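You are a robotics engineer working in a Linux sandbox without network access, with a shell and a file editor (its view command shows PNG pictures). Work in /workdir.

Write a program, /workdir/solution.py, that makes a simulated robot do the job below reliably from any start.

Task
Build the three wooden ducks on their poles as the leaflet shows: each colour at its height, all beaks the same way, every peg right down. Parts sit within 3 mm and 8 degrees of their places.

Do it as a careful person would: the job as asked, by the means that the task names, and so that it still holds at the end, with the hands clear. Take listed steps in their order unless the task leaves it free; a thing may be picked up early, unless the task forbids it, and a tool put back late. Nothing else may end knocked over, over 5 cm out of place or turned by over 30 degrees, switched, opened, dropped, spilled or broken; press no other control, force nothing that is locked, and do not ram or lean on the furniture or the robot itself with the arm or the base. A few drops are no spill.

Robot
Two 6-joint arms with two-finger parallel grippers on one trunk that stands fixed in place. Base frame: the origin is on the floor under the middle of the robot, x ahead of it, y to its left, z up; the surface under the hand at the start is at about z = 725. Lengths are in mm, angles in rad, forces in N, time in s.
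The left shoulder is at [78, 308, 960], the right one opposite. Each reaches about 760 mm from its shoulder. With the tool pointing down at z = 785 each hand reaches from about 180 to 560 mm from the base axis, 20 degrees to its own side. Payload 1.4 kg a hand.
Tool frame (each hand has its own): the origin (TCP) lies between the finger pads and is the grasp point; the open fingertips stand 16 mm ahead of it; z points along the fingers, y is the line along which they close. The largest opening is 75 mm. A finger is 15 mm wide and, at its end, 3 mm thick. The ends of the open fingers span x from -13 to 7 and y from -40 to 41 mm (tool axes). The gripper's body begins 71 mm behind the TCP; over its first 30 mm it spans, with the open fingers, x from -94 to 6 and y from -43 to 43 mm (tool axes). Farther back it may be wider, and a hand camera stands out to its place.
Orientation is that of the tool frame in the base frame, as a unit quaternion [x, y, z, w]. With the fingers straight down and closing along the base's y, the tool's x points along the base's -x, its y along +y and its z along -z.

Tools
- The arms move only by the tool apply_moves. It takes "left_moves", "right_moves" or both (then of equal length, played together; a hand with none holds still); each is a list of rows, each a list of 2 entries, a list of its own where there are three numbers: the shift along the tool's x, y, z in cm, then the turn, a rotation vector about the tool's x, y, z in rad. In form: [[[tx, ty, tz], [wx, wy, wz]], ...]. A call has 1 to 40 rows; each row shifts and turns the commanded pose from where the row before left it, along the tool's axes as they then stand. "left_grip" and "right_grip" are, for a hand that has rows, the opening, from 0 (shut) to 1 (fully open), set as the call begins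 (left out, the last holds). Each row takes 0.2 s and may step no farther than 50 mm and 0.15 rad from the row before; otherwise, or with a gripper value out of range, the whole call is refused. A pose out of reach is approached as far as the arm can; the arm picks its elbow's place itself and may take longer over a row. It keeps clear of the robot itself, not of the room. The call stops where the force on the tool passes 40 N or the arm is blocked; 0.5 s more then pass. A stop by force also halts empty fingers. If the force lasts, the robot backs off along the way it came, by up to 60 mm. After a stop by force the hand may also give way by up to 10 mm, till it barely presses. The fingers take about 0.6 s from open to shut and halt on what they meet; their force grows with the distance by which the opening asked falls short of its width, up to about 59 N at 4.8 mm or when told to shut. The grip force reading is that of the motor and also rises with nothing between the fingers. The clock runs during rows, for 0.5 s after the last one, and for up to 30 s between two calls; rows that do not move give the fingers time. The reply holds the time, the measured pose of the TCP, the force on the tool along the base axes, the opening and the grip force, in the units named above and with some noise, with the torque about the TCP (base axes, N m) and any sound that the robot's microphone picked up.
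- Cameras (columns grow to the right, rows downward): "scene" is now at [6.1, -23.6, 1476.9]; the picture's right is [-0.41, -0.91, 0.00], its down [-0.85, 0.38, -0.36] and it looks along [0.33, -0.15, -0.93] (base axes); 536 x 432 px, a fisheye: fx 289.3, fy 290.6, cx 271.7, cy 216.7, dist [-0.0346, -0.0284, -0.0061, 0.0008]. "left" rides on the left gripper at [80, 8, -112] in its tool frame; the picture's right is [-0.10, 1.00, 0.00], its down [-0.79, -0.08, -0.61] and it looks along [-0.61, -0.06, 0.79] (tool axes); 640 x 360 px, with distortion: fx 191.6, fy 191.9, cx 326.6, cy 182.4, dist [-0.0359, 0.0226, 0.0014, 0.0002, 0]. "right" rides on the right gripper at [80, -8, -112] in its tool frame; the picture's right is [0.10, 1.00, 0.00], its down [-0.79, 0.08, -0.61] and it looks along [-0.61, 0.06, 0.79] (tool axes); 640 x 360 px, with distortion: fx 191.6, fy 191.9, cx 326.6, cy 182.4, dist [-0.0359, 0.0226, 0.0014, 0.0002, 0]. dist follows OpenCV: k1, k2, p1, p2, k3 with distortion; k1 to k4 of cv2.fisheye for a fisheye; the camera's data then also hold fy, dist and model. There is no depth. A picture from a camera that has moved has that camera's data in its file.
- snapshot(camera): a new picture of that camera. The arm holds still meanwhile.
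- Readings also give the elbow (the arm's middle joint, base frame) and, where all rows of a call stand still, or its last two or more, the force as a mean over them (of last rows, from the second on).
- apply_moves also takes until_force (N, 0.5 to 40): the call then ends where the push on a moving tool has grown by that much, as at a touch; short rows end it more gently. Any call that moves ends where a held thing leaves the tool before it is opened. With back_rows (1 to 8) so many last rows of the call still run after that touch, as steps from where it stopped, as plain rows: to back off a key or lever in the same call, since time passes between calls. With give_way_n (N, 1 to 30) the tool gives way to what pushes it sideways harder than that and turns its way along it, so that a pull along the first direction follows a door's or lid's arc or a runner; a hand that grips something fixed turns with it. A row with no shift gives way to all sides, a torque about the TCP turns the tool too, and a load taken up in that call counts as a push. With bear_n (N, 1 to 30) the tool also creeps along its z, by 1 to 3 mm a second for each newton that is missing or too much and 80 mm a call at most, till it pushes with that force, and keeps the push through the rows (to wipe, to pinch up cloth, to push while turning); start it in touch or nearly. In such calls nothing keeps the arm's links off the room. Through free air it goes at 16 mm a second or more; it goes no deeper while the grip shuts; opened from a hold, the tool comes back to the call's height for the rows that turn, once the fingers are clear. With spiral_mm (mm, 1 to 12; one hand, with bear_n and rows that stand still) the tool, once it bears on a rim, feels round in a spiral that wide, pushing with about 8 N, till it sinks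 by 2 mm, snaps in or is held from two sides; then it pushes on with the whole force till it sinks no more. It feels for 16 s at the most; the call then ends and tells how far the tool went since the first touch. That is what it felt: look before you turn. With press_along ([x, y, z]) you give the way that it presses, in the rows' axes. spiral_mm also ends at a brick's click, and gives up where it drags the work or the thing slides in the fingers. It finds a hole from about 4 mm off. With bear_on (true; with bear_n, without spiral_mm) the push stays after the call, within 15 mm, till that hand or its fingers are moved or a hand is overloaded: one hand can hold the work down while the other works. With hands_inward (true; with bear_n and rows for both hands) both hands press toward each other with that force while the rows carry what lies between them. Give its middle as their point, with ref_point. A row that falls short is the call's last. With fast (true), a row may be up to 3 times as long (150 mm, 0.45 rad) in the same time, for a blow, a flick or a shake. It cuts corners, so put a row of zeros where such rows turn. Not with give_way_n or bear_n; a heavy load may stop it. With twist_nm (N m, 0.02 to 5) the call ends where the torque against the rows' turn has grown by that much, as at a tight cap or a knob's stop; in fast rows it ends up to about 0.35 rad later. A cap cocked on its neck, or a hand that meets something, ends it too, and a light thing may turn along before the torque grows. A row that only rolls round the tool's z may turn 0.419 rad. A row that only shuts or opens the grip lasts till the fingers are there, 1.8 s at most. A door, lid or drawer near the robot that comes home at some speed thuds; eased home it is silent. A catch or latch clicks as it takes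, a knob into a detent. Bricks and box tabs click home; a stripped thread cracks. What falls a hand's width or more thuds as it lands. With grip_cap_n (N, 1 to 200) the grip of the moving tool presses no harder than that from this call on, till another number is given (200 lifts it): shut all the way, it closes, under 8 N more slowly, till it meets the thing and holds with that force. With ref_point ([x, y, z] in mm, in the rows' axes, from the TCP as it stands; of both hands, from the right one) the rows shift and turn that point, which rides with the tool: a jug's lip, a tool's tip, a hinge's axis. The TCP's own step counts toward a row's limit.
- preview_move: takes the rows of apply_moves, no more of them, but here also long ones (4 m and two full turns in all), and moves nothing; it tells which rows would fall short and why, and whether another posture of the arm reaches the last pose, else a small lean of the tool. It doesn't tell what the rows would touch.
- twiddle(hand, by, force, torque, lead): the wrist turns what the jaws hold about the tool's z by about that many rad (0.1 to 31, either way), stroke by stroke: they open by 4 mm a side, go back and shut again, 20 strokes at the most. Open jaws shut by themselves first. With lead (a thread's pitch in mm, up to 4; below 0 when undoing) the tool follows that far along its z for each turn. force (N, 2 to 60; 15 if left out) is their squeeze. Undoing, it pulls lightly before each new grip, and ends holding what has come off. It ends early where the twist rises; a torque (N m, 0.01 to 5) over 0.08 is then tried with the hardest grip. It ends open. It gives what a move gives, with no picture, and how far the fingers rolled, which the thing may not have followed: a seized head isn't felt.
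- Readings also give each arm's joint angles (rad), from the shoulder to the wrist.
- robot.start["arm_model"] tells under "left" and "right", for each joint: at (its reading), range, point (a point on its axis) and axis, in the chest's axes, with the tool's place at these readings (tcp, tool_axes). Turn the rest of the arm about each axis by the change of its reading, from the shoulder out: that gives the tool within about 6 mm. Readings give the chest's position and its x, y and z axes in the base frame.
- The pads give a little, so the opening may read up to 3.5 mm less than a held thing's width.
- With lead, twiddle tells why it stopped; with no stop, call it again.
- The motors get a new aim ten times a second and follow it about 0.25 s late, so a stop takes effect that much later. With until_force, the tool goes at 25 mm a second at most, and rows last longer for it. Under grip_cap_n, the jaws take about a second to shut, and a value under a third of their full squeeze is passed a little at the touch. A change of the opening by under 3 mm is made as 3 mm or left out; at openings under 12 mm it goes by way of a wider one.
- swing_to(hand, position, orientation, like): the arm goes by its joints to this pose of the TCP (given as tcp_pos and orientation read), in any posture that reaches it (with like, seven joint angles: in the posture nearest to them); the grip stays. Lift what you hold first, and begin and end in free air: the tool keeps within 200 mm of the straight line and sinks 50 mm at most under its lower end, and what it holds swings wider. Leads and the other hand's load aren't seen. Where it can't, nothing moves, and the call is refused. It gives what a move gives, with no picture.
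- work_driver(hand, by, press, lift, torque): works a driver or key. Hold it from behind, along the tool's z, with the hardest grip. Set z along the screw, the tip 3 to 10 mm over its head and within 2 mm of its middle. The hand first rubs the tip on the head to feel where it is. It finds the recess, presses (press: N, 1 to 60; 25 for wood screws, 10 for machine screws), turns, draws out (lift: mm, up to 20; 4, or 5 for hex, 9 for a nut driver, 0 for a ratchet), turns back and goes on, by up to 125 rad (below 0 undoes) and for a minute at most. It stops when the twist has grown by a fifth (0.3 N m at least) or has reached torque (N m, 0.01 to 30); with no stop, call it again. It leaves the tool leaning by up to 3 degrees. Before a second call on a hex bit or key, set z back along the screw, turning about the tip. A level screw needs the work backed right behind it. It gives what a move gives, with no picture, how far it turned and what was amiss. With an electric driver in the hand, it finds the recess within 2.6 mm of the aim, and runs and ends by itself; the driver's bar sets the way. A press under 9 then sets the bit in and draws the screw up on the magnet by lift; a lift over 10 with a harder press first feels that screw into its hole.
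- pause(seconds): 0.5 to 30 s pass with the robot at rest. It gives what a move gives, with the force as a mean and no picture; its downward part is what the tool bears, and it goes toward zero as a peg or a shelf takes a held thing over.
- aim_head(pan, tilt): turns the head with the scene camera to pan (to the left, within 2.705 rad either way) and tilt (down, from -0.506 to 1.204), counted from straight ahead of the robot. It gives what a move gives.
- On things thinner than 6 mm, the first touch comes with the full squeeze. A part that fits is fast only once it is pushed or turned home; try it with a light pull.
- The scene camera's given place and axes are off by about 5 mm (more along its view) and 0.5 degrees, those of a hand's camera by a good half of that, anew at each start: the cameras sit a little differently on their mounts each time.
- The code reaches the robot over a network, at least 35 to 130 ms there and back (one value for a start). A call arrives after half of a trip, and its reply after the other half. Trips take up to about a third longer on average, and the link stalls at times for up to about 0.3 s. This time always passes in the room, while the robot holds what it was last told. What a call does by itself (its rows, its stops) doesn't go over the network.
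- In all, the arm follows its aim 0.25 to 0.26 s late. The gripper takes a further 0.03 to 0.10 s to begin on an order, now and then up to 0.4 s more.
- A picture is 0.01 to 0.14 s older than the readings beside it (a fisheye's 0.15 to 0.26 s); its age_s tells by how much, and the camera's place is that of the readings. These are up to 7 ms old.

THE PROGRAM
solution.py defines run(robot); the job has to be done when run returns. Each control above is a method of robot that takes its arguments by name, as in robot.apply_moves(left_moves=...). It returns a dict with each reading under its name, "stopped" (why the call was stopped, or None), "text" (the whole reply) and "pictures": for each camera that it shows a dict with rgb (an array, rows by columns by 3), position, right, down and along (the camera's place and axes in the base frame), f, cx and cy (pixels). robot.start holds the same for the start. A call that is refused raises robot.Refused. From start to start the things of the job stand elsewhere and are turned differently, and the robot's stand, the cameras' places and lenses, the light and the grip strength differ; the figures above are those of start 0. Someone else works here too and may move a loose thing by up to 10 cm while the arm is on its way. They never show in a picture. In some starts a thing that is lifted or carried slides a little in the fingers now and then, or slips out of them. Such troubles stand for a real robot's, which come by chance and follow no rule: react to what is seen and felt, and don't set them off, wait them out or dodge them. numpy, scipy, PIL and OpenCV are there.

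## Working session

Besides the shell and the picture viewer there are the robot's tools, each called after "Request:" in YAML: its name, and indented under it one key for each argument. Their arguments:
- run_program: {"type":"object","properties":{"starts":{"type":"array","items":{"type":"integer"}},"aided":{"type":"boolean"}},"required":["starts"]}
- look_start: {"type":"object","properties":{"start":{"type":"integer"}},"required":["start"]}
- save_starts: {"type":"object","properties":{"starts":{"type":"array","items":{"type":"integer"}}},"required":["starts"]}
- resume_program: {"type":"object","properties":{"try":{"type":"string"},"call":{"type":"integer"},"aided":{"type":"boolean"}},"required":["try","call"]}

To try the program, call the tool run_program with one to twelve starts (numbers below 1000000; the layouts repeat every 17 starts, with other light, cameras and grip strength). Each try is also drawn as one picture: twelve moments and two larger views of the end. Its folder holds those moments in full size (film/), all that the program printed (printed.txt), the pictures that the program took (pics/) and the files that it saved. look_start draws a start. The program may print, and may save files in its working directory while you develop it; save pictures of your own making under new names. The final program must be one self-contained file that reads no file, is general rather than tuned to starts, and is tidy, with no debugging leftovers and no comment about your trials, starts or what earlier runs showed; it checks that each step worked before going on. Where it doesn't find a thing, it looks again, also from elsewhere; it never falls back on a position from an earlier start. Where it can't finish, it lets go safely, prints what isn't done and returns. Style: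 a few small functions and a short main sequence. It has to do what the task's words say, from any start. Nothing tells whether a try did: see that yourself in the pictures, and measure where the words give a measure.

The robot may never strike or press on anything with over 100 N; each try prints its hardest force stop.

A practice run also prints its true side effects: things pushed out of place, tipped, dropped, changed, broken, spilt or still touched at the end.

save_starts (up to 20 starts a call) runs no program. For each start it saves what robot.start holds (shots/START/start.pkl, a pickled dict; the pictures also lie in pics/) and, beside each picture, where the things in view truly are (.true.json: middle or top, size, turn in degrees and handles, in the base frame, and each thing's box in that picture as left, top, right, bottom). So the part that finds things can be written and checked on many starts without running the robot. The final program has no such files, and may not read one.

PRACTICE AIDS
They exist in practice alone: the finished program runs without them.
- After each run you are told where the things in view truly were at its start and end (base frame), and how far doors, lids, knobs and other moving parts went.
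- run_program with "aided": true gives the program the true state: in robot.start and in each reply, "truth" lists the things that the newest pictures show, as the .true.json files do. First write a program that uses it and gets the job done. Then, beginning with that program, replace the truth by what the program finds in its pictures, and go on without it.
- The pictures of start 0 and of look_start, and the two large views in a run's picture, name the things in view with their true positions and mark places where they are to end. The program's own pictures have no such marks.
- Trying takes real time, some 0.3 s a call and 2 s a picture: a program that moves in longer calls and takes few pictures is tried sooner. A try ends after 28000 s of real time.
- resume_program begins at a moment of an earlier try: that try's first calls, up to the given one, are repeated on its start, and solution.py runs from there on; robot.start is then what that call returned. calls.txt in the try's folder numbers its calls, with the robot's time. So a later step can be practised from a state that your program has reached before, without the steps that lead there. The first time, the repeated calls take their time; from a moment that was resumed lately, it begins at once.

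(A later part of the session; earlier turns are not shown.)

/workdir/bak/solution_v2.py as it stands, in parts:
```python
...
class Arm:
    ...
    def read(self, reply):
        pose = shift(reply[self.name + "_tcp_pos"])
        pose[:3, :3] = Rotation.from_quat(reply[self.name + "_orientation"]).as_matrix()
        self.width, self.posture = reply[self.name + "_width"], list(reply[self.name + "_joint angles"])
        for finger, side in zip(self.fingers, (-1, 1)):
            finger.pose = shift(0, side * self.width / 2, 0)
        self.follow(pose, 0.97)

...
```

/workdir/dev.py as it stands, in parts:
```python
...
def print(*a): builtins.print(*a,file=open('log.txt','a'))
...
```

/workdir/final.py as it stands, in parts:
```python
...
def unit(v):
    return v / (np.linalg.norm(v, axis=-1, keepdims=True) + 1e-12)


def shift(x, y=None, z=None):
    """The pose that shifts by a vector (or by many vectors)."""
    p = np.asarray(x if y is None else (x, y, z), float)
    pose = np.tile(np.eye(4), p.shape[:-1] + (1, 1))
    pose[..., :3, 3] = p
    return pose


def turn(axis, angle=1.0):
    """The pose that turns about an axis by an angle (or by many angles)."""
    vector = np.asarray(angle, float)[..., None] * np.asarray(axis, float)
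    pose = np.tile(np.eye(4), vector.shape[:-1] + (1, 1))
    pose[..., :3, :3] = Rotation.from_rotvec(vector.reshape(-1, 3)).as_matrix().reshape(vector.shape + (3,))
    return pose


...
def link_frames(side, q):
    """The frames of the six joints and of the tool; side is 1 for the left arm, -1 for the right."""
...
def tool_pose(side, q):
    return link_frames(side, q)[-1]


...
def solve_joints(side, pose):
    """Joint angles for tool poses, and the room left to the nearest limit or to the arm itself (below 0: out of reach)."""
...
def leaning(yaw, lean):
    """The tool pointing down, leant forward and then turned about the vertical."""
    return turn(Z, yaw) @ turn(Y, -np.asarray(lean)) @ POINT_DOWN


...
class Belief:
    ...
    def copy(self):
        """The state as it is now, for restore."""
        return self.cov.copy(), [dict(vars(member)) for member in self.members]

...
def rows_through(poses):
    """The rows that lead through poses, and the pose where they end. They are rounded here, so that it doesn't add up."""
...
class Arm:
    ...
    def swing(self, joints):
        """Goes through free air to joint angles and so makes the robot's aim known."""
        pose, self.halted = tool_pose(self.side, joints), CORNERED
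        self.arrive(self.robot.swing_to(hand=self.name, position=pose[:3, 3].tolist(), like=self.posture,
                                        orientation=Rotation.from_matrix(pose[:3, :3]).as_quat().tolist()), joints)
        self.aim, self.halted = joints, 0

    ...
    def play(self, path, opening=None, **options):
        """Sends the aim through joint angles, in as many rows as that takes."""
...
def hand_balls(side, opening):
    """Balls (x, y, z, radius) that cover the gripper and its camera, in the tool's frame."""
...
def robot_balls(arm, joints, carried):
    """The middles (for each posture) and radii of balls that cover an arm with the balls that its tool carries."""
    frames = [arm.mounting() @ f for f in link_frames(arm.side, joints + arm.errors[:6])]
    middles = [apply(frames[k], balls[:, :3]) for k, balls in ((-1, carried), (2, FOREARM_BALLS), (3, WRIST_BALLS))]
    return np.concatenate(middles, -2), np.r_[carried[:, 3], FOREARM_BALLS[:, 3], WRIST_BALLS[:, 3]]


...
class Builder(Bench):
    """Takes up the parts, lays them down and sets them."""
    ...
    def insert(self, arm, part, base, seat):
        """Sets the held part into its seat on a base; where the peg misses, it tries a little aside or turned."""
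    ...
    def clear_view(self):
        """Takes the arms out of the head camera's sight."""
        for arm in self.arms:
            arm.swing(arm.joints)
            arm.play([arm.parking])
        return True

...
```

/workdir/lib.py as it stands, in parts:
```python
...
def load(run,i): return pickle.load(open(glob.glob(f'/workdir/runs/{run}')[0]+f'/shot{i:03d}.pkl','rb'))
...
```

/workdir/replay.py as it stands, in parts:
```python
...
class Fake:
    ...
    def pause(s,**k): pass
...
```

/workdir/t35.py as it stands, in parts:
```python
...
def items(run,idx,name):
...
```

```bash
cd /workdir && cat src/g_plan.py | sed -n 1,267p
```

```text
# ---------------------------------------------------------------- how parts are gripped and passed on

def degrees(*limits):
    return np.radians(np.arange(*limits))


FIRM, GENTLE = 55, 15
LAST_RESORT = 3.0


def grips(centre, closing, down, angles, depth, width, cost=0.0, squeeze=FIRM):
    """Tool poses in a part's frame, either way round, whose fingertips reach depth beyond a centre."""
    rows = []
    for angle, way in itertools.product(angles, (1, -1)):
        along = turn(closing, angle)[:3, :3] @ down
        pose = shift(centre + (depth - FINGERTIP) * along)
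        pose[:3, :3] = np.c_[np.cross(way * closing, along), way * closing, along]
        rows.append((pose, width, cost, squeeze))
    return rows


class Kind:
    """A sort of part, with its frame in its lower joint.

    peg: how deep that joint is; socket: where the next part sits on it; rests: how it may be laid down;
    pitches: how else it may come to lie, in degrees; twins: the turns that change nothing;
    skews: how far it may be rolled as it is gripped or laid down; flips: the turns after which it looks much the same."""

    def __init__(self, shape, peg, socket, grip_rows, rests, pitches=(), twins=(np.eye(4),)):
        self.shape, self.peg, self.socket, self.rests = shape, peg, shift(socket), np.array(rests)
        self.twins, self.round = np.array(twins), len(twins) > 1
        self.grips, self.widths, self.costs, self.squeezes = (np.array(column) for column in zip(*grip_rows))
        self.skews = np.zeros(1) if self.round else degrees(-30, 31, 15)
        self.flips = shift(shape.centre) @ turn(X, [0] if self.round else [0, np.pi]) @ shift(-shape.centre)
        yaws = turn(Z, degrees(0, 180 if self.round else 360, 7.5))
        self.lies = ([yaws[:12:4], yaws @ ON_LEFT] if self.round
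                     else [yaws @ lie for lie in (UPRIGHT, ON_LEFT, ON_RIGHT, *turn(Y, np.radians(pitches)))])

    def skewed(self, poses):
        """The poses, each rolled about the part's long axis by each of the skews."""
        return poses[:, None] @ shift(self.shape.centre) @ turn(X, self.skews) @ shift(-self.shape.centre)

    def bars_joint(self, grip_poses, widths):
        """Which grips put a finger under the part's lower joint."""
        mouths = apply(inverse(grip_poses), -3 * Z[None])[:, 0]
        gaps = [FINGERS[s].distance(mouths - np.multiply.outer(widths, s * Y / 2)) for s in FINGERS]
        return (abs(grip_poses[:, 2, 1]) > 0.7) & (np.minimum(*gaps) < 13)

    def lowered(self, poses, level):
        """The poses, moved up or down till the part's lowest corner is at a level."""
        return shift((level - apply(poses, self.shape.corners)[..., 2].min(-1))[..., None] * Z) @ poses


def rod_kind(diameter, length, peg, heights):
    """A rod is best gripped low, from the side, and so that its top stays clear of the palm."""
    top = length - 2 * peg
    flips, rows = (np.eye(4), shift(0, 0, top) @ turn(X, np.pi)), []
    for height, lean, depth in itertools.product(heights, np.radians((-50, -35, 15, 25, 35, 45, 55, 65, 75)), (7, 1.5)):
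        grip = shift(0, 0, height) @ leaning(0, lean) @ shift(0, 0, depth - FINGERTIP)
        if PALM.distance(apply(inverse(grip), (top + peg) * Z)) > 12:
            cost = min(abs(lean - 0.8), 1) + (7 - depth) / 20 + (height - heights[0]) / 40
            rows += [(flip @ yaw @ grip, diameter, cost, FIRM) for flip in flips for yaw in turn(Z, degrees(0, 360, 15))]
    if length < 60:
        rows += grips(top / 2 * Z, Z, X, degrees(0, 360, 15), 3, length, 1)
        rows += [row for end in (4, top - 4) for yaw in turn(Z, degrees(0, 360, 15))
                 for row in grips(end * Z, yaw[:3, 1], yaw[:3, 0], [0], 1.5, diameter, LAST_RESORT)]
    twins = [flip @ quarter for flip in flips for quarter in turn(Z, degrees(0, 360, 90))]
    return Kind(rod_shape(diameter, length, peg), peg, top * Z, rows, ON_LEFT @ turn(Z, degrees(0, 360, 15)), twins=twins)


UPRIGHT, ON_LEFT, ON_RIGHT = turn(X, (0, -np.pi / 2, np.pi / 2))
BODY_GRIPS = ([row for x, z, cost in ((0, 12, 0), (0, 15, 0.1), (0, 18.5, 0.4), (-16, 12, 0.3), (18, 12, 0.3))
               for row in grips(np.array([x, 0, z]), Y, -Z, degrees(-50, 51, 10), 6, 21.8, cost)]
              + [row for (x, step), way in itertools.product(((-5, 20), (8, 20), (21, 10), (25, 10)), (Y, -Y))
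                 for row in grips(np.array([x, 0, 11.65]), Z, way, degrees(-50, 51, step), 2, 23.3, max(x / 20 - 1, 0))])
HEAD_GRIPS = (grips(np.array([0, 0, 10.5]), Y, -Z, degrees(-50, 51, 10), 5, 17.8)
              + grips(np.array([0, 0, 15]), Y, -Z, degrees(-50, 51, 10), 3.5, 17.8, 0.5)
              + grips(np.array([0, 0, 9]), Y, Z, degrees(-110, 111, 20), 5, 17.8, 0.7)
              + grips(np.array([9.1, 0, 10.7]), X, -Z, degrees(-60, 61, 10), 7, 42.2, 0.7, GENTLE)
              + grips(np.array([9.1, 0, 6]), X, -Z, degrees(-180, 180, 10), 4, 42.2, 0.5, GENTLE)
              + [row for way, (depth, cost) in itertools.product((Y, -Y), ((2, 0), (-2.5, LAST_RESORT)))
                 for row in grips(np.array([0, 0, 9.8]), Z, way, degrees(-50, 51, 20), depth, 19.6, cost)])
KINDS = {"body": Kind(BODY, POLE_PEG, NECK_HOLE, BODY_GRIPS, [UPRIGHT, ON_LEFT, ON_RIGHT], [174]),
         "head": Kind(HEAD, NECK_PEG, 0 * Z, HEAD_GRIPS, [UPRIGHT, UPRIGHT, ON_LEFT, ON_RIGHT], [180, -80, -131]),
         "neck": rod_kind(14, 56, NECK_PEG, [21]),
         "short pole": rod_kind(16, 94, POLE_PEG, [54]),
         "middle pole": rod_kind(16, 124, POLE_PEG, [56, 84]),
         "long pole": rod_kind(16, 154, POLE_PEG, [68, 90, 114])}
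PICK_MARGIN, SKEW_MARGIN, RELEASE_MARGIN = 18.0, 30.0, 12.0
APPROACH, LIFT = 50.0, 38.0
DETOURS = (40, 0), (90, 0), (150, 0), (220, 0), (20, 70), (80, 70), (160, 70), (80, 150), (200, 150), (120, -50)
DETOUR_LOW, DETOUR_HIGH = JOINT_LOW + (0.05, 0.05, 0.75, 0.05, 0.2, 0.05), JOINT_HIGH - (0.05, 0.05, 0.05, 0.05, 0.2, 0.05)
CAMERA_SIGHT = np.array([-0.55, 0, 0.835])


def backed_off(tools, distance):
    """Tool poses drawn back from a grip and upward, along the fingers' planes."""
    closing = tools[..., :3, 1]
    return shift(distance * unit(Z - closing * closing[..., 2:] - tools[..., :3, 2])) @ tools


def tool_costs(arm, tools, openings, obstacles):
    """How awkward it is to have the tool at poses, to back off and to rise from them; inf where it can't."""
    table = np.c_[tools.reshape(-1, 16), np.broadcast_to(openings, tools.shape[:-2]).reshape(-1)]
    _, first, back = np.unique(table.round(3) @ np.sqrt(np.arange(2, 19)), return_index=True, return_inverse=True)
    shape, tools, openings = tools.shape[:-2], table[first, :16].reshape(-1, 4, 4), table[first, 16]
    costs = np.full(len(tools), np.inf)
    for opening in np.unique(openings):
        index = np.flatnonzero(openings == opening)
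        balls = np.vstack([hand_balls(arm.side, opening), hand_balls(arm.side, max(opening - PICK_MARGIN, 0))[:12]])
        index = index[(tools[index, 2, None, :3] @ balls[:, :3].T)[:, 0].min(1) + tools[index, 2, 3] > TABLE_Z]
        worst = np.zeros(len(index))
        for move in (lambda t: t, lambda t: backed_off(t, APPROACH), lambda t: shift(0, 0, LIFT) @ t):
            if len(index):
                joints, room = arm.joints_for(move(tools[index]))
                index, worst, joints, room = (a[room > 0.04] for a in (index, worst, joints, room))
            if len(index):
                ground, gap = obstacles.gaps(*robot_balls(arm, joints, balls))
                worst = np.maximum(worst, 1.5 * ramp(room, 0.3, 0.04) ** 2 + 2 * ramp(gap, 22, 3) ** 2 + ramp(ground, 2, 0))
                index, worst = (a[(gap > 3) & (ground > 0)] for a in (index, worst))
        costs[index] = worst
    for tried in arm.tried:
        costs += 1.5 * ramp(np.linalg.norm((tools - tried) * (1, 1, 1, 0.01), axis=(1, 2)), 0.7, 0.2)
    return costs[back].reshape(shape)


def roomiest_opening(arm, tools, width, least, obstacles):
    """The opening that leaves the fingers as much room to a part of a width as to the things round it."""
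    openings, joints = np.linspace(least, min(width + 50, 75), 6), arm.joints_for(tools)[0]
    gaps = np.array([obstacles.gaps(*robot_balls(arm, joints, hand_balls(arm.side, opening))) for opening in openings])
    ground, gap = np.minimum.accumulate(gaps.min(-1)).T
    return openings[(np.minimum(gap, (openings - width) / 2) - 100 * (ground < min(ground[0], 3) - 0.5)).argmax()]


class Plan:
    """The ways by which a part of a kind can reach its seat: straight, or laid down and gripped anew on the way.

    stops are poses to which a held part may be taken, and values what is left to do from each."""

    def __init__(self, arms, kind, seat, obstacles):
        self.arms, self.kind, self.obstacles = arms, kind, obstacles
        self.stops = shift(0, 0, kind.peg / 2) @ seat @ kind.twins
        self.values, self.rests = np.zeros(len(kind.twins)), [None] * len(kind.twins)
        self.held = {arm: self.stop_costs(arm, kind.grips, kind.widths).min(0) + kind.costs for arm in arms}

    def stop_costs(self, arm, grip_poses, widths, first=0):
        """What is left to do, for each stop from the first on and each grip, if the held part is taken there."""
        tools, seats = self.stops[first:, None] @ grip_poses, max(len(self.kind.twins) - first, 0)
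        costs, sight = tool_costs(arm, tools, widths + 6, self.obstacles), tools[:seats, :, :3, :3] @ CAMERA_SIGHT
        askance = 0.7 * sight[..., 1] ** 2 + sight[..., 2] ** 2
        costs[:seats] += np.where(self.kind.bars_joint(grip_poses, widths), np.inf, askance)
        return costs + self.values[first:, None]

    def pick_costs(self, arm, poses, obstacles, skews):
        """What is left to do, for each pose of a lying part, skew and grip."""
        kind, useful = self.kind, np.isfinite(self.held[arm])
        tools = kind.skewed(poses)[:, skews, None] @ kind.grips[useful]
        skew = abs(kind.skews[skews, None])
        costs = np.full(tools.shape[:2] + useful.shape, np.inf)
        costs[..., useful] = (tool_costs(arm, tools, kind.widths[useful] + PICK_MARGIN + SKEW_MARGIN * skew, obstacles)
                              + self.held[arm][useful] + 3 * skew + 2 * abs(tools[..., 2, 1]))
        return costs

    def best_pick(self, pose, obstacles):
        """The cost, arm, skew and grip of the best way to take up a part."""
        costs = np.array([self.pick_costs(arm, pose[None], obstacles, slice(None))[0] for arm in self.arms])
        arm, skew, grip = np.unravel_index(costs.argmin(), costs.shape)
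        return costs.min(), self.arms[arm], skew, grip

    def extend(self, rests):
        """Adds the best of these resting poses as stops on the way."""
        kind, first = self.kind, len(self.stops)
        values = 1.5 + np.min([self.pick_costs(arm, rests, self.obstacles, kind.skews == 0).min((1, 2))
                               for arm in self.arms], 0)
        best = [k for k in np.argsort(values)[:7000 // len(kind.grips)] if np.isfinite(values[k])]
        if best:
            self.stops = np.vstack([self.stops, *kind.lowered(kind.skewed(rests[best]), FELT_Z + 2)])
            self.values = np.r_[self.values, (values[best, None] + abs(kind.skews)).reshape(-1)]
            self.rests += [rests[k] for k in best for _ in kind.skews]
            for arm in self.arms:
                by_new_stops = self.stop_costs(arm, kind.grips, kind.widths, first).min(0) + kind.costs
                self.held[arm] = np.minimum(self.held[arm], by_new_stops)


def free_rests(kind, board, obstacles, rng):
    """Random resting poses on the front of the felt, with room round them."""
    count = 70000 // len(kind.grips)
    places = shift(rng.uniform((-130, -380, 0), (0, 380, 0), (count, 3))) @ turn(Z, rng.uniform(-np.pi, np.pi, count))
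    poses = board @ places @ kind.rests[rng.integers(len(kind.rests), size=count)] @ shift(-kind.shape.centre)
    poses = kind.lowered(poses, FELT_Z)
    balls = shape_balls(kind.shape, np.eye(4))
    middles = apply(poses, balls[:, :3])
    inside = (abs(apply(inverse(board), middles)[..., :2]) < (125, 385)).all((1, 2))
    return poses[inside & (obstacles.gaps(middles, balls[:, 3])[1] > 18)]


def lookouts(arm, point, eye, obstacles, screens, rng, count=4000):
    """Postures, best first, from which an arm's camera sees a point from the side, across the sight of another eye."""
    bearing, pitch, distance = rng.uniform((-2.4, 0.1, 160), (2.4, 0.6, 330), (count, 3)).T
    sight = np.c_[np.cos(bearing) * np.cos(pitch), np.sin(bearing) * np.cos(pitch), -np.sin(pitch)]
    tools = leaning(bearing + rng.uniform(-0.8, 0.8, count), rng.uniform(1.05, 1.4, count) - pitch)
    tools = shift(point - sight * distance[:, None] - tools[:, :3, :3] @ arm.camera.pose[:3, 3]) @ tools
    right, down, ahead = apply(inverse(tools @ arm.camera.pose), point[None])[:, 0].T
    joints, room = arm.joints_for(tools)
    costs = 2 * (sight @ unit(point - eye)) ** 2 + distance / 150 + (right / ahead) ** 2 / 2 + pitch / 2
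    usable = (room > 0.1) & (tools[:, 0, 3] > 200) & (abs(down / ahead + 0.35) < 0.25)
    lines = point - sight[usable, None] * np.linspace(30, distance[usable], 25, axis=1)[..., None]
    whole, outer = (screens.gaps(part, 0)[1] for part in (lines, lines[:, 3:]))
    joints, costs = joints[usable][whole > 5], (costs[usable] + 1.5 * ramp(outer, 25, 5))[whole > 5]
    return (joints[k] for k in np.argsort(costs)[:700] if is_free(arm, joints[k], obstacles))


def is_free(arm, joints, obstacles):
    return min(obstacles.gaps(*robot_balls(arm, joints, hand_balls(arm.side, 75)))) > 25


def clarity(cameras, points):
    """How well hand cameras at these poses would show points from above, past their own fingers (0 to 1)."""
    right, down, ahead = np.moveaxis(apply(inverse(cameras), points), -1, 0)
    sight = points - cameras[..., None, :3, 3]
    distance = np.linalg.norm(sight, axis=-1)
    free = (abs(right) < 1.45 * ahead) & (down > -0.8 * ahead) & (down < np.where(abs(right) > ahead, 0.6, -0.25) * ahead)
    return free * ramp(distance + ahead, 900, 400) * ramp(-sight[..., 2] / distance, 0.3, 0.7)


def overlooks(arm, points, needs, eyes, obstacles, rng, count=5000):
    """Postures, best first, from which an arm's camera shows the points that need it most, away from earlier eyes."""
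    x, y, z, yaw, lean = rng.uniform((220, -100, 830, -1.8, -0.5), (620, 560, 1020, 1.8, 0.7), (count, 5)).T
    tools = shift(np.c_[x, arm.side * y, z]) @ leaning(yaw, lean)
    joints, room = arm.joints_for(tools)
    joints, cameras = joints[room > 0.1], tools[room > 0.1] @ arm.camera.pose
    gains = clarity(cameras, points) @ needs * ramp(cdist(cameras[:, :3, 3], [0 * X] + eyes).min(1), 0, 120)
    return (joints[k] for k in np.argsort(-gains) if is_free(arm, joints[k], obstacles))


def find_route(arm, goal, balls, obstacles, rng):
    """Postures from the arm's own to a goal, with straight legs between them that keep clear of everything."""
    ends = np.array([arm.joints, goal])
    end_balls, radii = robot_balls(arm, ends, balls)
    end_gaps = np.minimum(*obstacles.gaps(end_balls, radii))

    @functools.lru_cache(None)
    def clear(a, b):
        leg = np.linspace(nodes[a], nodes[b], 2 + int(abs(nodes[a] - nodes[b]).max() / 0.03))
        middles = robot_balls(arm, leg, balls)[0]
        away = np.linalg.norm(middles[:, None] - end_balls, axis=-1).max(-1)
        needed = np.minimum(25, (end_gaps - 2 + 0.15 * np.maximum(away - 20, 0)).min(1))
        return (np.minimum(*obstacles.gaps(middles, radii)) > needed).all()

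    nodes, near = list(ends), ([0], [1])
    for spread in (0, 0.1, 0.25, 0.1, 0.25, 0.5):
        for end, numbers in zip(ends, near):
            pose = tool_pose(arm.side, end)
            inward = unit(unit((shoulder(arm.side) - pose[:3, 3]) * (1, 1, 0)) - 2 * pose[:3, 2] * (1, 1, 0))
            for up, back in DETOURS:
                joints, room = solve_joints(arm.side, shift(up * Z + back * inward) @ pose)
                joints = joints + rng.normal(0, spread, 6)
                if room > -0.3 and tool_pose(arm.side, joints)[0, 3] > 180:
                    numbers.append(len(nodes))
                    nodes.append(np.clip(joints, DETOUR_LOW, DETOUR_HIGH))
        routes = sorted(([0, a, b, 1] for a in near[0] for b in near[1]),
                        key=lambda r: np.linalg.norm(np.diff([nodes[k] for k in r], axis=0), axis=1).sum())
        for _, a, b, _ in routes:
            if clear(0, a) and clear(b, 1) and clear(a, b):
                return [nodes[k] for k in dict.fromkeys((0, a, b, 1))][1:]
    raise NoWay(f"the {arm.name} arm finds no clear way")
```

```bash
cd /workdir && grep -a -h "other arm" runs/0*/log.txt | cut -c1-170 | sort | uniq -c | sort -rn | head; grep -a -h "TEXT" runs/04[4-9]*/log.txt runs/051*/log.txt | sed 's/[0-9.]\+/N/g' | cut -c1-150 | sort | uniq -c | sort -rn | head -20; cat > t60.py <<'E'
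from lib import *
class A:
    def __init__(s,side): s.side=side;s.errors=np.zeros(18)
    def mounting(s): return np.eye(4)
L,R=A(1),A(-1)
ql=np.array([0.667, 0.724, 0.827, 0.958, 1.782, 0.764]);qr=np.array([0.897, 1.414, 0.829, -0.661, 2.69, 1.655])
ml,rl=robot_balls(L,ql,hand_balls(1,75));mr,rr=robot_balls(R,qr,hand_balls(-1,24))
d=cdist(ml,mr)-rl[:,None]-rr;i,j=np.unravel_index(d.argmin(),d.shape);print(d.min(),i,j,len(rl),len(rr),ml[i],rl[i],mr[j],rr[j])
for s,q in((1,ql),(-1,qr)): print([f[:3,3].round() for f in link_frames(s,q)])
E
python3 t60.py
```

```text
      1 {'stopped': None, 'text': "time_s: 54.4\nleft_tcp_pos: [243.0, -279.7, 1076.3]\nleft_orientation: [0.052, 0.839, -0.233, 0.489]\nleft_ft_force: [0.0, 4.7, -2.1]\nleft_ft_
      1 TEXT 296 left hand out of reach, approached as far as the arm can: row 23 (row 23: the arm would meet the other arm; short by 26.0 mm and 0.052 rad)
      1 TEXT 229 right hand out of reach, approached as far as the arm can: row 4 (row 4: the arm would meet the other arm; short by 11.0 mm and 0.017 rad)
      1 TEXT 194 right hand out of reach, approached as far as the arm can: row 1 (row 1: the arm would meet the other arm; short by 26.0 mm and 0.052 rad)
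      1 TEXT 192 right hand out of reach, approached as far as the arm can: row 1 (row 1: the arm would meet the other arm; short by 24.0 mm and 0.035 rad)
      1 TEXT 190 right hand out of reach, approached as far as the arm can: row 1 (row 1: the arm would meet the other arm; short by 29.0 mm and 0.052 rad)
      1 TEXT 188 right hand out of reach, approached as far as the arm can: row 1 (row 1: the arm would meet the other arm; short by 25.0 mm and 0.052 rad)
      1 TEXT 186 right hand out of reach, approached as far as the arm can: row 1 (row 1: the arm would meet the other arm; short by 27.0 mm and 0.052 rad)
      1 TEXT 184 right hand out of reach, approached as far as the arm can: row 1 (row 1: the arm would meet the other arm; short by 27.0 mm and 0.052 rad)
      1 TEXT 182 right hand out of reach, approached as far as the arm can: row 37 (row 37: the arm would meet the other arm; short by 16.0 mm and 0.017 rad)
     73 TEXT N stops so far: N, the hardest at N N
     13 TEXT N right hand out of reach, approached as far as the arm can: row N (row N: the arm would meet the robot's body; short by N mm and N rad)
      2 TEXT N stopped in row N (right hand): the held thing left the tool; the commanded pose is now the measured one
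      2 TEXT N stopped (right hand): the force on the tool passed its limit at N N (the readings are from after the stop); the commanded pose is now the measu
      1 TEXT N the left forearm leant on something, up to N N
      1 TEXT N stopped in row N (left hand): the held thing left the tool; the commanded pose is now the measured one
      1 TEXT N right hand out of reach, approached as far as the arm can: row N (row N: the arm would meet the other arm; short by N mm and N rad)
      1 TEXT N right hand out of reach, approached as far as the arm can: row N (row N: the arm can't take that pose from this posture; short by N mm and N ra
      1 TEXT N heard: thud
51.08857932283346 93 96 103 103 [ 365.1   -28.96 1051.9 ] 21.0 [292.35  -9.   958.98] 47.6
[array([ 60., 300., 960.]), array([ 76., 288., 960.]), array([ 213.,  179., 1158.]), array([ 405.,   29., 1223.]), array([ 439.,    2., 1163.]), array([ 439.,    2., 1163.]), array([ 501.,  -40., 1008.])]
[array([  60., -300.,  960.]), array([  72., -284.,  960.]), array([ 235.,  -81., 1001.]), array([378.,  98., 896.]), array([424., 156., 895.]), array([424., 156., 895.]), array([596., 162., 897.])]
```

```bash
cd /workdir && cat > solution.py <<'E'
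import sys,re
sys.path.insert(0,'/workdir')
from lib import *
import builtins
def gap(b,ql,qr):
    L,R=b.arms
    ml,rl=robot_balls(L,ql,hand_balls(1,75));mr,rr=robot_balls(R,qr,hand_balls(-1,75))
    return np.array([(cdist(m,mr)-rl[:,None]-rr).min() for m in ml.reshape(-1,len(rl),3)])
def rand(rng,side,zlo,zhi):
    while True:
        p=shift(rng.uniform(330,640),side*rng.uniform(-170,150),rng.uniform(zlo,zhi))@leaning(-side*rng.uniform(-.5,1.9),rng.uniform(0,1.5))@turn(Z,rng.uniform(-1.2,1.2))
        q,room=solve_joints(side,p)
        if room>.1: return q
def run(robot):
    P=builtins.print;b=Builder(robot);b.clear_view();L,R=b.arms;rng=np.random.default_rng(int(robot.start['left_tcp_pos'][0]*10));out=[];t0=time.time()
    L.swing(L.parking)
    for k in range(14):
        while True:
            qr=rand(rng,-1,940,1020);m,r=robot_balls(R,np.linspace(R.joints,qr,12),hand_balls(-1,75))
            if (m[...,2]-r).min()>860 and m[...,0].max()<720: break
        try: R.play([qr,qr]);R.swing(qr)
        except Exception as e: P('err',e);R.swing(R.joints)
        n=0
        for _ in range(400):
            ql=rand(rng,1,800,1100);path=np.linspace(L.aim,ql,80);g=gap(b,path,R.aim)
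            if g.min()>10: continue
            i1=np.argmax(g<=10);i0=np.flatnonzero(g[:i1]>130)
            if not len(i0): continue
            qs=np.vstack([np.linspace(path[0],path[i0[-1]],11),np.linspace(path[i0[-1]],path[i1],31)[1:]])
            rows,_=rows_through(tool_pose(1,qs))
            try: o=robot.preview_move(left_moves=rows)
            except Exception as e: P('ref',e);continue
            if k==0 and n<3: P({a:v for a,v in o.items() if a!='pictures'})
            out.append((qs,R.aim.copy(),R.joints.copy(),o['text']));n+=1
            if n>=18: break
        pickle.dump(out,open('prev.pkl','wb'))
        if time.time()-t0>300: break
    P(len(out),time.time()-t0)
E
```

```text
(no output)
```

Request:
run_program:
  starts: [1,4]
  aided: true

```text
start 1: the program ran to its end; ended at 106 s after 285 calls; force stops 0; side effects: none; picture: runs/054_start1/film.png
truly, at the start (base frame, mm): short pole middle [500.0, -245.0, 783.0], turned -90.0 degrees; red duck body middle [463.0, 44.0, 750.0], turned -131.0 degrees; duck neck middle [474.0, -93.0, 762.0], turned -97.0 degrees; duck head middle [616.0, 323.0, 743.0], turned -15.0 degrees; long pole middle [500.0, -305.0, 813.0], turned -90.0 degrees; yellow duck body middle [558.0, 440.0, 750.0], turned -177.0 degrees; duck neck middle [467.0, -330.0, 762.0], turned -125.0 degrees; duck head middle [445.0, 453.0, 734.0], turned -104.0 degrees; middle pole middle [500.0, -185.0, 798.0], turned -90.0 degrees; blue duck body middle [489.0, 355.0, 750.0], turned 115.0 degrees; duck neck middle [652.0, -248.0, 762.0], turned -47.0 degrees; duck head middle [440.0, 145.0, 738.0], turned -27.0 degrees; walnut stand middle [610.0, 35.0, 749.0], turned -90.0 degrees; duck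 kit board middle [600.0, 35.0, 736.0], turned -90.0 degrees
truly, at the end (base frame, mm): short pole middle [500.0, -245.0, 783.0], turned -90.0 degrees; red duck body middle [463.0, 44.0, 750.0], turned -131.0 degrees; duck neck middle [474.0, -93.0, 762.0], turned -97.0 degrees; duck head middle [616.0, 323.0, 743.0], turned -15.0 degrees; long pole middle [500.0, -305.0, 813.0], turned -90.0 degrees; yellow duck body middle [558.0, 440.0, 750.0], turned -177.0 degrees; duck neck middle [467.0, -330.0, 762.0], turned -125.0 degrees; duck head middle [445.0, 453.0, 734.0], turned -104.0 degrees; middle pole middle [500.0, -185.0, 798.0], turned -90.0 degrees; blue duck body middle [489.0, 355.0, 750.0], turned 115.0 degrees; duck neck middle [652.0, -248.0, 762.0], turned -47.0 degrees; duck head middle [440.0, 145.0, 738.0], turned -27.0 degrees; walnut stand middle [610.0, 35.0, 749.0], turned -90.0 degrees; duck kit board middle [600.0, 35.0, 736.0], turned -90.0 degrees
tre': [440.0, 145.0, 738.0], 'size': [43.0, 18.0, 19.0], 'yaw': -27.0, 'tilt': 22, 'foot_top_z': [721.0, 756.0]}, {'name': 'walnut stand', 'centre': [610.0, 35.0, 749.0], 'size': [290.0, 90.0, 30.0], 'yaw': -90.0, 'tilt': 0, 'foot_top_z': [734.0, 764.0]}, {'name': 'duck kit board', 'centre': [600.0, 35.0, 736.0], 'size': [820.0, 290.0, 23.0], 'yaw': -90.0, 'tilt': 0, 'foot_top_z': [725.0, 748.0]}]}
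{'stopped': None, 'text': 'every row is in reach', 'every row is in reach': '', 'truth': [{'name': 'short pole', 'centre': [500.0, -245.0, 783.0], 'size': [16.0, 16.0, 94.0], 'yaw': -90.0, 'tilt': 0, 'foot_top_z': [736.0, 830.0]}, {'name': 'red duck body', 'centre': [463.0, 44.0, 750.0], 'size': [88.0, 22.0, 33.0], 'yaw': -131.0, 'tilt': 0, 'foot_top_z': [734.0, 767.0]}, {'name': 'duck neck', 'centre': [474.0, -93.0, 762.0], 'size': [14.0, 14.0, 56.0], 'yaw': -97.0, 'tilt': 0, 'foot_top_z': [734.0, 790.0]}, {'name': 'duck head', 'centre': [616.0, 323.0, 743.0], 'size': [43.0, 18.0, 19.0], 'yaw': -15.0, 'tilt': 0, 'foot_top_z': [734.0, 753.0]}, {'name': 'long pole', 'centre': [500.0, -305.0, 813.0], 'size': [16.0, 16.0, 154.0], 'yaw': -90.0, 'tilt': 0, 'foot_top_z': [736.0, 890.0]}, {'name': 'yellow duck body', 'centre': [558.0, 440.0, 750.0], 'size': [88.0, 22.0, 33.0], 'yaw': -177.0, 'tilt': 0, 'foot_top_z': [734.0, 767.0]}, {'name': 'duck neck', 'centre': [467.0, -330.0, 762.0], 'size': [14.0, 14.0, 56.0], 'yaw': -125.0, 'tilt': 0, 'foot_top_z': [734.0, 790.0]}, {'name': 'duck head', 'centre': [445.0, 453.0, 734.0], 'size': [43.0, 18.0, 19.0], 'yaw': -104.0, 'tilt': 0, 'foot_top_z': [725.0, 744.0]}, {'name': 'middle pole', 'centre': [500.0, -185.0, 798.0], 'size': [16.0, 16.0, 124.0], 'yaw': -90.0, 'tilt': 0, 'foot_top_z': [736.0, 860.0]}, {'name': 'blue duck body', 'centre': [489.0, 355.0, 750.0], 'size': [88.0, 22.0, 33.0], 'yaw': 115.0, 'tilt': 0, 'foot_top_z': [734.0, 767.0]}, {'name': 'duck neck', 'centre': [652.0, -248.0, 762.0], 'size': [14.0, 14.0, 56.0], 'yaw': -47.0, 'tilt': 0, 'foot_top_z': [734.0, 790.0]}, {'name': 'duck head', 'centre': [440.0, 145.0, 738.0], 'size': [43.0, 18.0, 19.0], 'yaw': -27.0, 'tilt': 22, 'foot_top_z': [721.0, 756.0]}, {'name': 'walnut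 stand', 'centre': [610.0, 35.0, 749.0], 'size': [290.0, 90.0, 30.0], 'yaw': -90.0, 'tilt': 0, 'foot_top_z': [734.0, 764.0]}, {'name': 'duck kit board', 'centre': [600.0, 35.0, 736.0], 'size': [820.0, 290.0, 23.0], 'yaw': -90.0, 'tilt': 0, 'foot_top_z': [725.0, 748.0]}]}
252 68.50710153579712

start 4: the program ran to its end; ended at 84 s after 285 calls; force stops 0; side effects: none; picture: runs/054_start4/film.png
truly, at the start (base frame, mm): short pole middle [500.0, -395.0, 783.0], turned -90.0 degrees; red duck body middle [440.0, 196.0, 746.0], turned -179.0 degrees; duck neck middle [627.0, -285.0, 762.0], turned 23.0 degrees; duck head middle [576.0, 307.0, 739.0], turned 118.0 degrees; long pole middle [500.0, -455.0, 813.0], turned -90.0 degrees; yellow duck body middle [564.0, 87.0, 750.0], turned 68.0 degrees; duck neck middle [629.0, -378.0, 762.0], turned 32.0 degrees; duck head middle [495.0, 280.0, 743.0], turned -97.0 degrees; middle pole middle [500.0, -335.0, 798.0], turned -90.0 degrees; blue duck body middle [493.0, -117.0, 750.0], turned 106.0 degrees; duck neck middle [517.0, -510.0, 762.0], turned 61.0 degrees; duck head middle [632.0, 281.0, 743.0], turned -16.0 degrees; duck kit board middle [600.0, -115.0, 736.0], turned -90.0 degrees; walnut stand middle [610.0, -115.0, 749.0], turned -90.0 degrees
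truly, at the end (base frame, mm): short pole middle [500.0, -395.0, 783.0], turned -90.0 degrees; red duck body middle [440.0, 196.0, 746.0], turned -179.0 degrees; duck neck middle [627.0, -285.0, 762.0], turned 23.0 degrees; duck head middle [576.0, 307.0, 739.0], turned 118.0 degrees; long pole middle [500.0, -455.0, 813.0], turned -90.0 degrees; yellow duck body middle [564.0, 87.0, 750.0], turned 68.0 degrees; duck neck middle [629.0, -378.0, 762.0], turned 32.0 degrees; duck head middle [495.0, 280.0, 743.0], turned -97.0 degrees; middle pole middle [500.0, -335.0, 798.0], turned -90.0 degrees; blue duck body middle [493.0, -117.0, 750.0], turned 106.0 degrees; duck neck middle [517.0, -510.0, 762.0], turned 61.0 degrees; duck head middle [632.0, 281.0, 743.0], turned -16.0 degrees; walnut stand middle [610.0, -115.0, 749.0], turned -90.0 degrees; duck kit board middle [600.0, -115.0, 736.0], turned -90.0 degrees
: [632.0, 281.0, 743.0], 'size': [43.0, 18.0, 19.0], 'yaw': -16.0, 'tilt': 0, 'foot_top_z': [734.0, 753.0]}, {'name': 'walnut stand', 'centre': [610.0, -115.0, 749.0], 'size': [290.0, 90.0, 30.0], 'yaw': -90.0, 'tilt': 0, 'foot_top_z': [734.0, 764.0]}, {'name': 'duck kit board', 'centre': [600.0, -115.0, 736.0], 'size': [820.0, 290.0, 23.0], 'yaw': -90.0, 'tilt': 0, 'foot_top_z': [725.0, 748.0]}]}
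{'stopped': None, 'text': 'every row is in reach', 'every row is in reach': '', 'truth': [{'name': 'short pole', 'centre': [500.0, -395.0, 783.0], 'size': [16.0, 16.0, 94.0], 'yaw': -90.0, 'tilt': 0, 'foot_top_z': [736.0, 830.0]}, {'name': 'red duck body', 'centre': [440.0, 196.0, 746.0], 'size': [88.0, 22.0, 33.0], 'yaw': -179.0, 'tilt': 23, 'foot_top_z': [713.0, 778.0]}, {'name': 'duck neck', 'centre': [627.0, -285.0, 762.0], 'size': [14.0, 14.0, 56.0], 'yaw': 23.0, 'tilt': 0, 'foot_top_z': [734.0, 790.0]}, {'name': 'duck head', 'centre': [576.0, 307.0, 739.0], 'size': [43.0, 18.0, 19.0], 'yaw': 118.0, 'tilt': 12, 'foot_top_z': [725.0, 752.0]}, {'name': 'long pole', 'centre': [500.0, -455.0, 813.0], 'size': [16.0, 16.0, 154.0], 'yaw': -90.0, 'tilt': 0, 'foot_top_z': [736.0, 890.0]}, {'name': 'yellow duck body', 'centre': [564.0, 87.0, 750.0], 'size': [88.0, 22.0, 33.0], 'yaw': 68.0, 'tilt': 0, 'foot_top_z': [734.0, 767.0]}, {'name': 'duck neck', 'centre': [629.0, -378.0, 762.0], 'size': [14.0, 14.0, 56.0], 'yaw': 32.0, 'tilt': 0, 'foot_top_z': [734.0, 790.0]}, {'name': 'duck head', 'centre': [495.0, 280.0, 743.0], 'size': [43.0, 18.0, 19.0], 'yaw': -97.0, 'tilt': 0, 'foot_top_z': [734.0, 753.0]}, {'name': 'middle pole', 'centre': [500.0, -335.0, 798.0], 'size': [16.0, 16.0, 124.0], 'yaw': -90.0, 'tilt': 0, 'foot_top_z': [736.0, 860.0]}, {'name': 'blue duck body', 'centre': [493.0, -117.0, 750.0], 'size': [88.0, 22.0, 33.0], 'yaw': 106.0, 'tilt': 0, 'foot_top_z': [734.0, 767.0]}, {'name': 'duck neck', 'centre': [517.0, -510.0, 762.0], 'size': [14.0, 14.0, 56.0], 'yaw': 61.0, 'tilt': 0, 'foot_top_z': [734.0, 790.0]}, {'name': 'duck head', 'centre': [632.0, 281.0, 743.0], 'size': [43.0, 18.0, 19.0], 'yaw': -16.0, 'tilt': 0, 'foot_top_z': [734.0, 753.0]}, {'name': 'walnut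 stand', 'centre': [610.0, -115.0, 749.0], 'size': [290.0, 90.0, 30.0], 'yaw': -90.0, 'tilt': 0, 'foot_top_z': [734.0, 764.0]}, {'name': 'duck kit board', 'centre': [600.0, -115.0, 736.0], 'size': [820.0, 290.0, 23.0], 'yaw': -90.0, 'tilt': 0, 'foot_top_z': [725.0, 748.0]}]}
252 63.919105529785156
```

```bash
cd /workdir && cp bak/solution_v2.py solution.py; cat > t61.py <<'E'
from lib import *
import re,collections
class A:
    def __init__(s,side): s.side=side;s.errors=np.zeros(18)
    def mounting(s): return np.eye(4)
L,R=A(1),A(-1)
D=sum([pickle.load(open(f,'rb')) for f in glob.glob('runs/054*/prev.pkl')],[])
print(collections.Counter(re.sub(r'[\d.]+','N',d[3])[:120] for d in D).most_common(6))
def gap(ql,qr):
    ml,rl=robot_balls(L,ql,hand_balls(1,75));mr,rr=robot_balls(R,qr,hand_balls(-1,75))
    d=cdist(ml,mr)-rl[:,None]-rr;i,j=np.unravel_index(d.argmin(),d.shape);return d.min(),i,j
S=[]
for qs,aim,qr,t in D:
    m=re.search(r'row (\d+): the arm would meet the other arm',t)
    if m: r=int(m[1]);S.append((qs[r-1],qs[r],qr,r))
print([d[3][:200] for d in D if 'other' in d[3]][:3])
G=np.array([(*gap(a,qr),gap(b,qr)[0],r) for a,b,qr,r in S]);print(len(S),np.percentile(G[:,3],[0,10,25,50,75,90,97,100]).round())
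print(G[np.argsort(-G[:,3])[:25]].round())
E
python3 t61.py
```

```text
[('every row is in reach', 462), ('left hand would fall short: row N (row N: the arm would meet the other arm; short by N mm and N rad; no clear posture re', 29), ('left hand would fall short: row N, N (row N: the arm would meet the other arm; short by N mm and N rad; no clear posture', 10), ('left hand would fall short: row N, N, N, N (row N: the arm would meet the other arm; short by N mm and N rad; no clear p', 2), ('left hand would fall short: row N, N, N (row N: the arm would meet the other arm; short by N mm and N rad; no clear post', 1)]
['left hand would fall short: row 40 (row 40: the arm would meet the other arm; short by 3.0 mm and 0.0 rad; no clear posture reaches the last pose from here; it does with the tool turned by [-0.122, -0', 'left hand would fall short: row 40 (row 40: the arm would meet the other arm; short by 4.0 mm and 0.0 rad; no clear posture reaches the last pose from here; it does with the tool turned by [-0.122, 0.', 'left hand would fall short: row 39, 40 (row 39: the arm would meet the other arm; short by 4.0 mm and 0.017 rad; no clear posture reaches the last pose from here; it does with the tool turned by [-0.1']
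42 [-0.  1.  4.  7. 10. 13. 22. 24.]
[[ 29.  95. 101.  24.  37.]
 [ 29.  95. 101.  24.  37.]
 [ 19.  70. 101.  16.  39.]
 [ 18. 101.  70.  15.  40.]
 [ 17. 101.  70.  13.  39.]
 [ 17. 101.  62.  12.  38.]
 [ 17.  99.  63.  12.  39.]
 [ 15.  62.  98.  12.  39.]
 [ 17.  99.  73.  12.  39.]
 [ 16. 102.  63.  12.  39.]
 [ 15.  62. 101.  10.  40.]
 [ 14.  52.  65.  10.  40.]
 [ 15.  99.  73.  10.  40.]
 [ 15.  99.  73.  10.  40.]
 [ 13. 101.  63.   9.  40.]
 [ 13.  99.  63.   9.  40.]
 [ 13.  99.  73.   9.  39.]
 [ 11. 101.  62.   8.  40.]
 [ 10. 101.  63.   7.  40.]
 [ 12.  99.  62.   7.  40.]
 [ 11.  99.  63.   7.  39.]
 [ 11.  99.  70.   7.  39.]
 [ 11. 101.  63.   6.  39.]
 [ 10.  99.  63.   6.  40.]
 [  8. 101.  63.   6.  40.]]
```

```bash
cd /workdir && cat > solution.py <<'E'
import sys,re
sys.path.insert(0,'/workdir')
from lib import *
import builtins
def run(robot):
    P=builtins.print
    r=robot.pause(seconds=.5);T={};out=[];rng=np.random.default_rng(0)
    for side,name in((1,'left'),(-1,'right')):
        pose=shift(r[name+'_tcp_pos']);pose[:3,:3]=Rotation.from_quat(r[name+'_orientation']).as_matrix();T[name]=pose
    for name in T:
        for k in range(50):
            d=unit(rng.normal(size=3))*3;w=rng.normal(size=3)*.008*(k>20)
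            poses=np.array([shift(d*j)@T[name]@turn(w*j) for j in range(41)])
            o=robot.preview_move(**{name+'_moves':rows_through(poses)[0]})
            out.append((name,poses,T,d,o['text']))
    pickle.dump(out,open('prev.pkl','wb'))
E
```

```text
(no output)
```

Request:
resume_program:
  try: "052_start120"
  call: 200

```text
start 120: the program ran to its end; ended at 511 s after 101 calls; force stops 0; side effects: sotdae body0 is still touched; picture: runs/055_start120/film.png
truly, at the start (base frame, mm): short pole middle [500.0, -245.0, 783.0], turned -90.0 degrees; red duck body middle [463.0, 44.0, 750.0], turned -131.0 degrees; duck neck middle [474.0, -93.0, 762.0], turned -97.0 degrees; duck head middle [616.0, 323.0, 743.0], turned -15.0 degrees; long pole middle [500.0, -305.0, 813.0], turned -90.0 degrees; yellow duck body middle [558.0, 440.0, 750.0], turned -177.0 degrees; duck neck middle [467.0, -330.0, 762.0], turned -125.0 degrees; duck head middle [445.0, 453.0, 734.0], turned -104.0 degrees; middle pole middle [500.0, -185.0, 798.0], turned -90.0 degrees; blue duck body middle [489.0, 355.0, 750.0], turned 115.0 degrees; duck neck middle [652.0, -248.0, 762.0], turned -47.0 degrees; duck head middle [440.0, 145.0, 738.0], turned -27.0 degrees; walnut stand middle [610.0, 35.0, 749.0], turned -90.0 degrees; duck kit board middle [600.0, 35.0, 736.0], turned -90.0 degrees
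truly, at the end (base frame, mm): short pole middle [609.0, 132.0, 799.0], turned -91.0 degrees; red duck body middle [610.0, 127.0, 889.0], turned -92.0 degrees; duck neck middle [473.0, -93.0, 762.0], turned -97.0 degrees; duck head middle [616.0, 323.0, 743.0], turned -15.0 degrees; long pole middle [609.0, 35.0, 829.0], turned -88.0 degrees; duck neck middle [465.0, -330.0, 762.0], turned -125.0 degrees; middle pole middle [609.0, -62.0, 814.0], turned -89.0 degrees; blue duck body middle [488.0, 356.0, 750.0], turned 115.0 degrees; duck neck middle [651.0, -248.0, 762.0], turned -47.0 degrees; duck head middle [439.0, 146.0, 738.0], turned -27.0 degrees; walnut stand middle [609.0, 35.0, 749.0], turned -90.0 degrees; duck kit board middle [599.0, 35.0, 736.0], turned -90.0 degrees; wooden ducks leaflet middle [893.0, 281.0, 858.0], turned -92.0 degrees
```

```bash
cd /workdir && cp bak/solution_v2.py solution.py; cat > t62.py <<'E'
exec(open('t61.py').read().split('D=sum')[0])
def gap(ql,qr):
    ml,rl=robot_balls(L,ql,hand_balls(1,75));mr,rr=robot_balls(R,qr,hand_balls(-1,24))
    d=cdist(ml,mr)-rl[:,None]-rr;i,j=np.unravel_index(d.argmin(),d.shape);return d.min(),i,j
D=pickle.load(open('runs/055_start120/prev.pkl','rb'));S=[]
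for name,poses,T,d,t in D:
    m=re.search(r'row (\d+): ([^;]*)',t);k=int(m[1]) if m else 40
    side=1 if name=='left' else -1
    q=solve_joints(side,poses[k])[0];o=solve_joints(-side,T['right' if side==1 else 'left'])[0]
    if m and 'other' in m[2]:
        print(name,(d/3).round(1),k,np.round(gap(*((q,o) if side==1 else (o,q)))));S.append((q,o) if side==1 else (o,q))
pickle.dump(S,open('bound.pkl','wb'))
E
python3 t62.py; python3 - <<'E'
import pickle
s=pickle.load(open('/workdir/shots/0/start.pkl','rb'));print(s['arm_model']['right'])
E
```

```text
left [-0.9 -0.1 -0.5] 1 [48. 93. 96.]
left [-1.  -0.2 -0.2] 1 [49. 93. 96.]
left [-0.6 -0.1  0.8] 2 [52. 93. 96.]
left [-0.9  0.3  0.3] 1 [49. 93. 96.]
left [-0.8  0.4  0.4] 2 [49. 93. 96.]
left [-0.2  0.9 -0.3] 6 [43. 93. 96.]
left [ 0.1 -0.4 -0.9] 2 [47. 93. 96.]
left [-1.   0.2 -0.2] 1 [48. 93. 96.]
left [-0.9  0.2 -0.4] 1 [47. 93. 96.]
left [-0.9  0.5  0.1] 2 [48. 93. 96.]
left [ 0.2 -0.2 -1. ] 3 [42. 93. 96.]
left [-0.3  0.1 -0.9] 2 [46. 93. 96.]
left [ 0.4 -0.1 -0.9] 3 [40. 93. 96.]
left [-0.2 -0.8  0.5] 3 [53. 93. 96.]
left [-0.3  0.9  0.2] 6 [40. 93. 96.]
left [-0.5  0.6 -0.7] 2 [42. 93. 96.]
left [ 0.1  0.9 -0.3] 5 [44. 93. 96.]
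left [-0.  -0.5 -0.8] 2 [45. 93. 96.]
left [-0.6  0.6 -0.5] 2 [47. 93. 96.]
left [-0.4 -0.8 -0.5] 2 [50. 93. 96.]
left [-0.5 -0.5 -0.7] 1 [46. 93. 96.]
left [-0.1  1.  -0.1] 8 [49. 93. 96.]
left [-0.3  0.9 -0.3] 6 [36. 93. 96.]
left [-0.   0.8 -0.6] 6 [34. 93. 96.]
left [ 0.  -0.5 -0.9] 2 [47. 93. 96.]
left [-0.1 -0.2 -1. ] 2 [44. 93. 96.]
left [-0.4  0.5 -0.8] 3 [45. 93. 96.]
left [-0.8  0.5 -0.3] 1 [47. 93. 96.]
right [-0.2 -1.   0.1] 1 [48. 93. 96.]
right [ 0.6 -0.6  0.5] 3 [45. 93. 96.]
right [ 0.9 -0.1  0.4] 2 [49. 93. 96.]
right [ 0.2 -0.9  0.4] 1 [48. 93. 96.]
right [ 0.2 -0.7  0.7] 1 [48. 93. 96.]
right [ 1.  -0.  -0.2] 4 [54. 93. 96.]
right [ 0.1 -0.6 -0.8] 2 [51. 93. 96.]
right [ 0.8 -0.5 -0.2] 2 [50. 93. 96.]
right [ 0.8 -0.6  0.2] 2 [48. 93. 96.]
right [-0.7 -0.1  0.7] 2 [47. 93. 96.]
right [-0.1 -0.6  0.8] 1 [46. 93. 96.]
right [ 0.2 -0.5  0.8] 3 [54. 93. 96.]
right [ 1.   0.2 -0. ] 4 [48. 93. 96.]
right [-0.7 -0.2  0.7] 2 [46. 93. 96.]
right [-0.2  0.2  1. ] 2 [45. 93. 96.]
right [-0.   0.1  1. ] 2 [46. 93. 96.]
right [-0.1  0.3  0.9] 2 [45. 93. 96.]
right [-0.5 -0.9  0.2] 1 [48. 93. 96.]
{'at': [0.07976, 0.32271, 0.0, 1.52821, 1.28369, 1.56172, 0.07889], 'range': [[-2.58309, 3.01942], [-1.53589, 2.05949], [0.0, 0.0], [0.03491, 3.05433], [-1.53589, 1.53589], [0.03491, 3.10669], [-2.05949, 2.05949]], 'point': [[60.0, -300.0, -40.9], [79.9, -298.4, 0.0], [79.9, -298.4, 0.0], [163.4, -291.7, 250.4], [414.6, -271.6, 240.3], [454.5, -268.5, 166.6], [415.4, -271.3, 131.0]], 'axis': [[0.0, 0.0, 1.0], [-0.0797, 0.9968, 0.0], [0.0, 0.0, 0.0], [-0.0797, 0.9968, 0.0], [-0.0797, 0.9968, 0.0], [-0.9968, -0.0797, -0.007], [0.0063, 0.0096, -0.9999]], 'slides': [False, False, False, False, False, False, False], 'tcp': [372.2, -270.0, -0.2], 'tool_axes': [[-1.0, -0.0009, -0.0063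], [-0.0009, 1.0, 0.0096], [0.0063, 0.0096, -0.9999]]}
```

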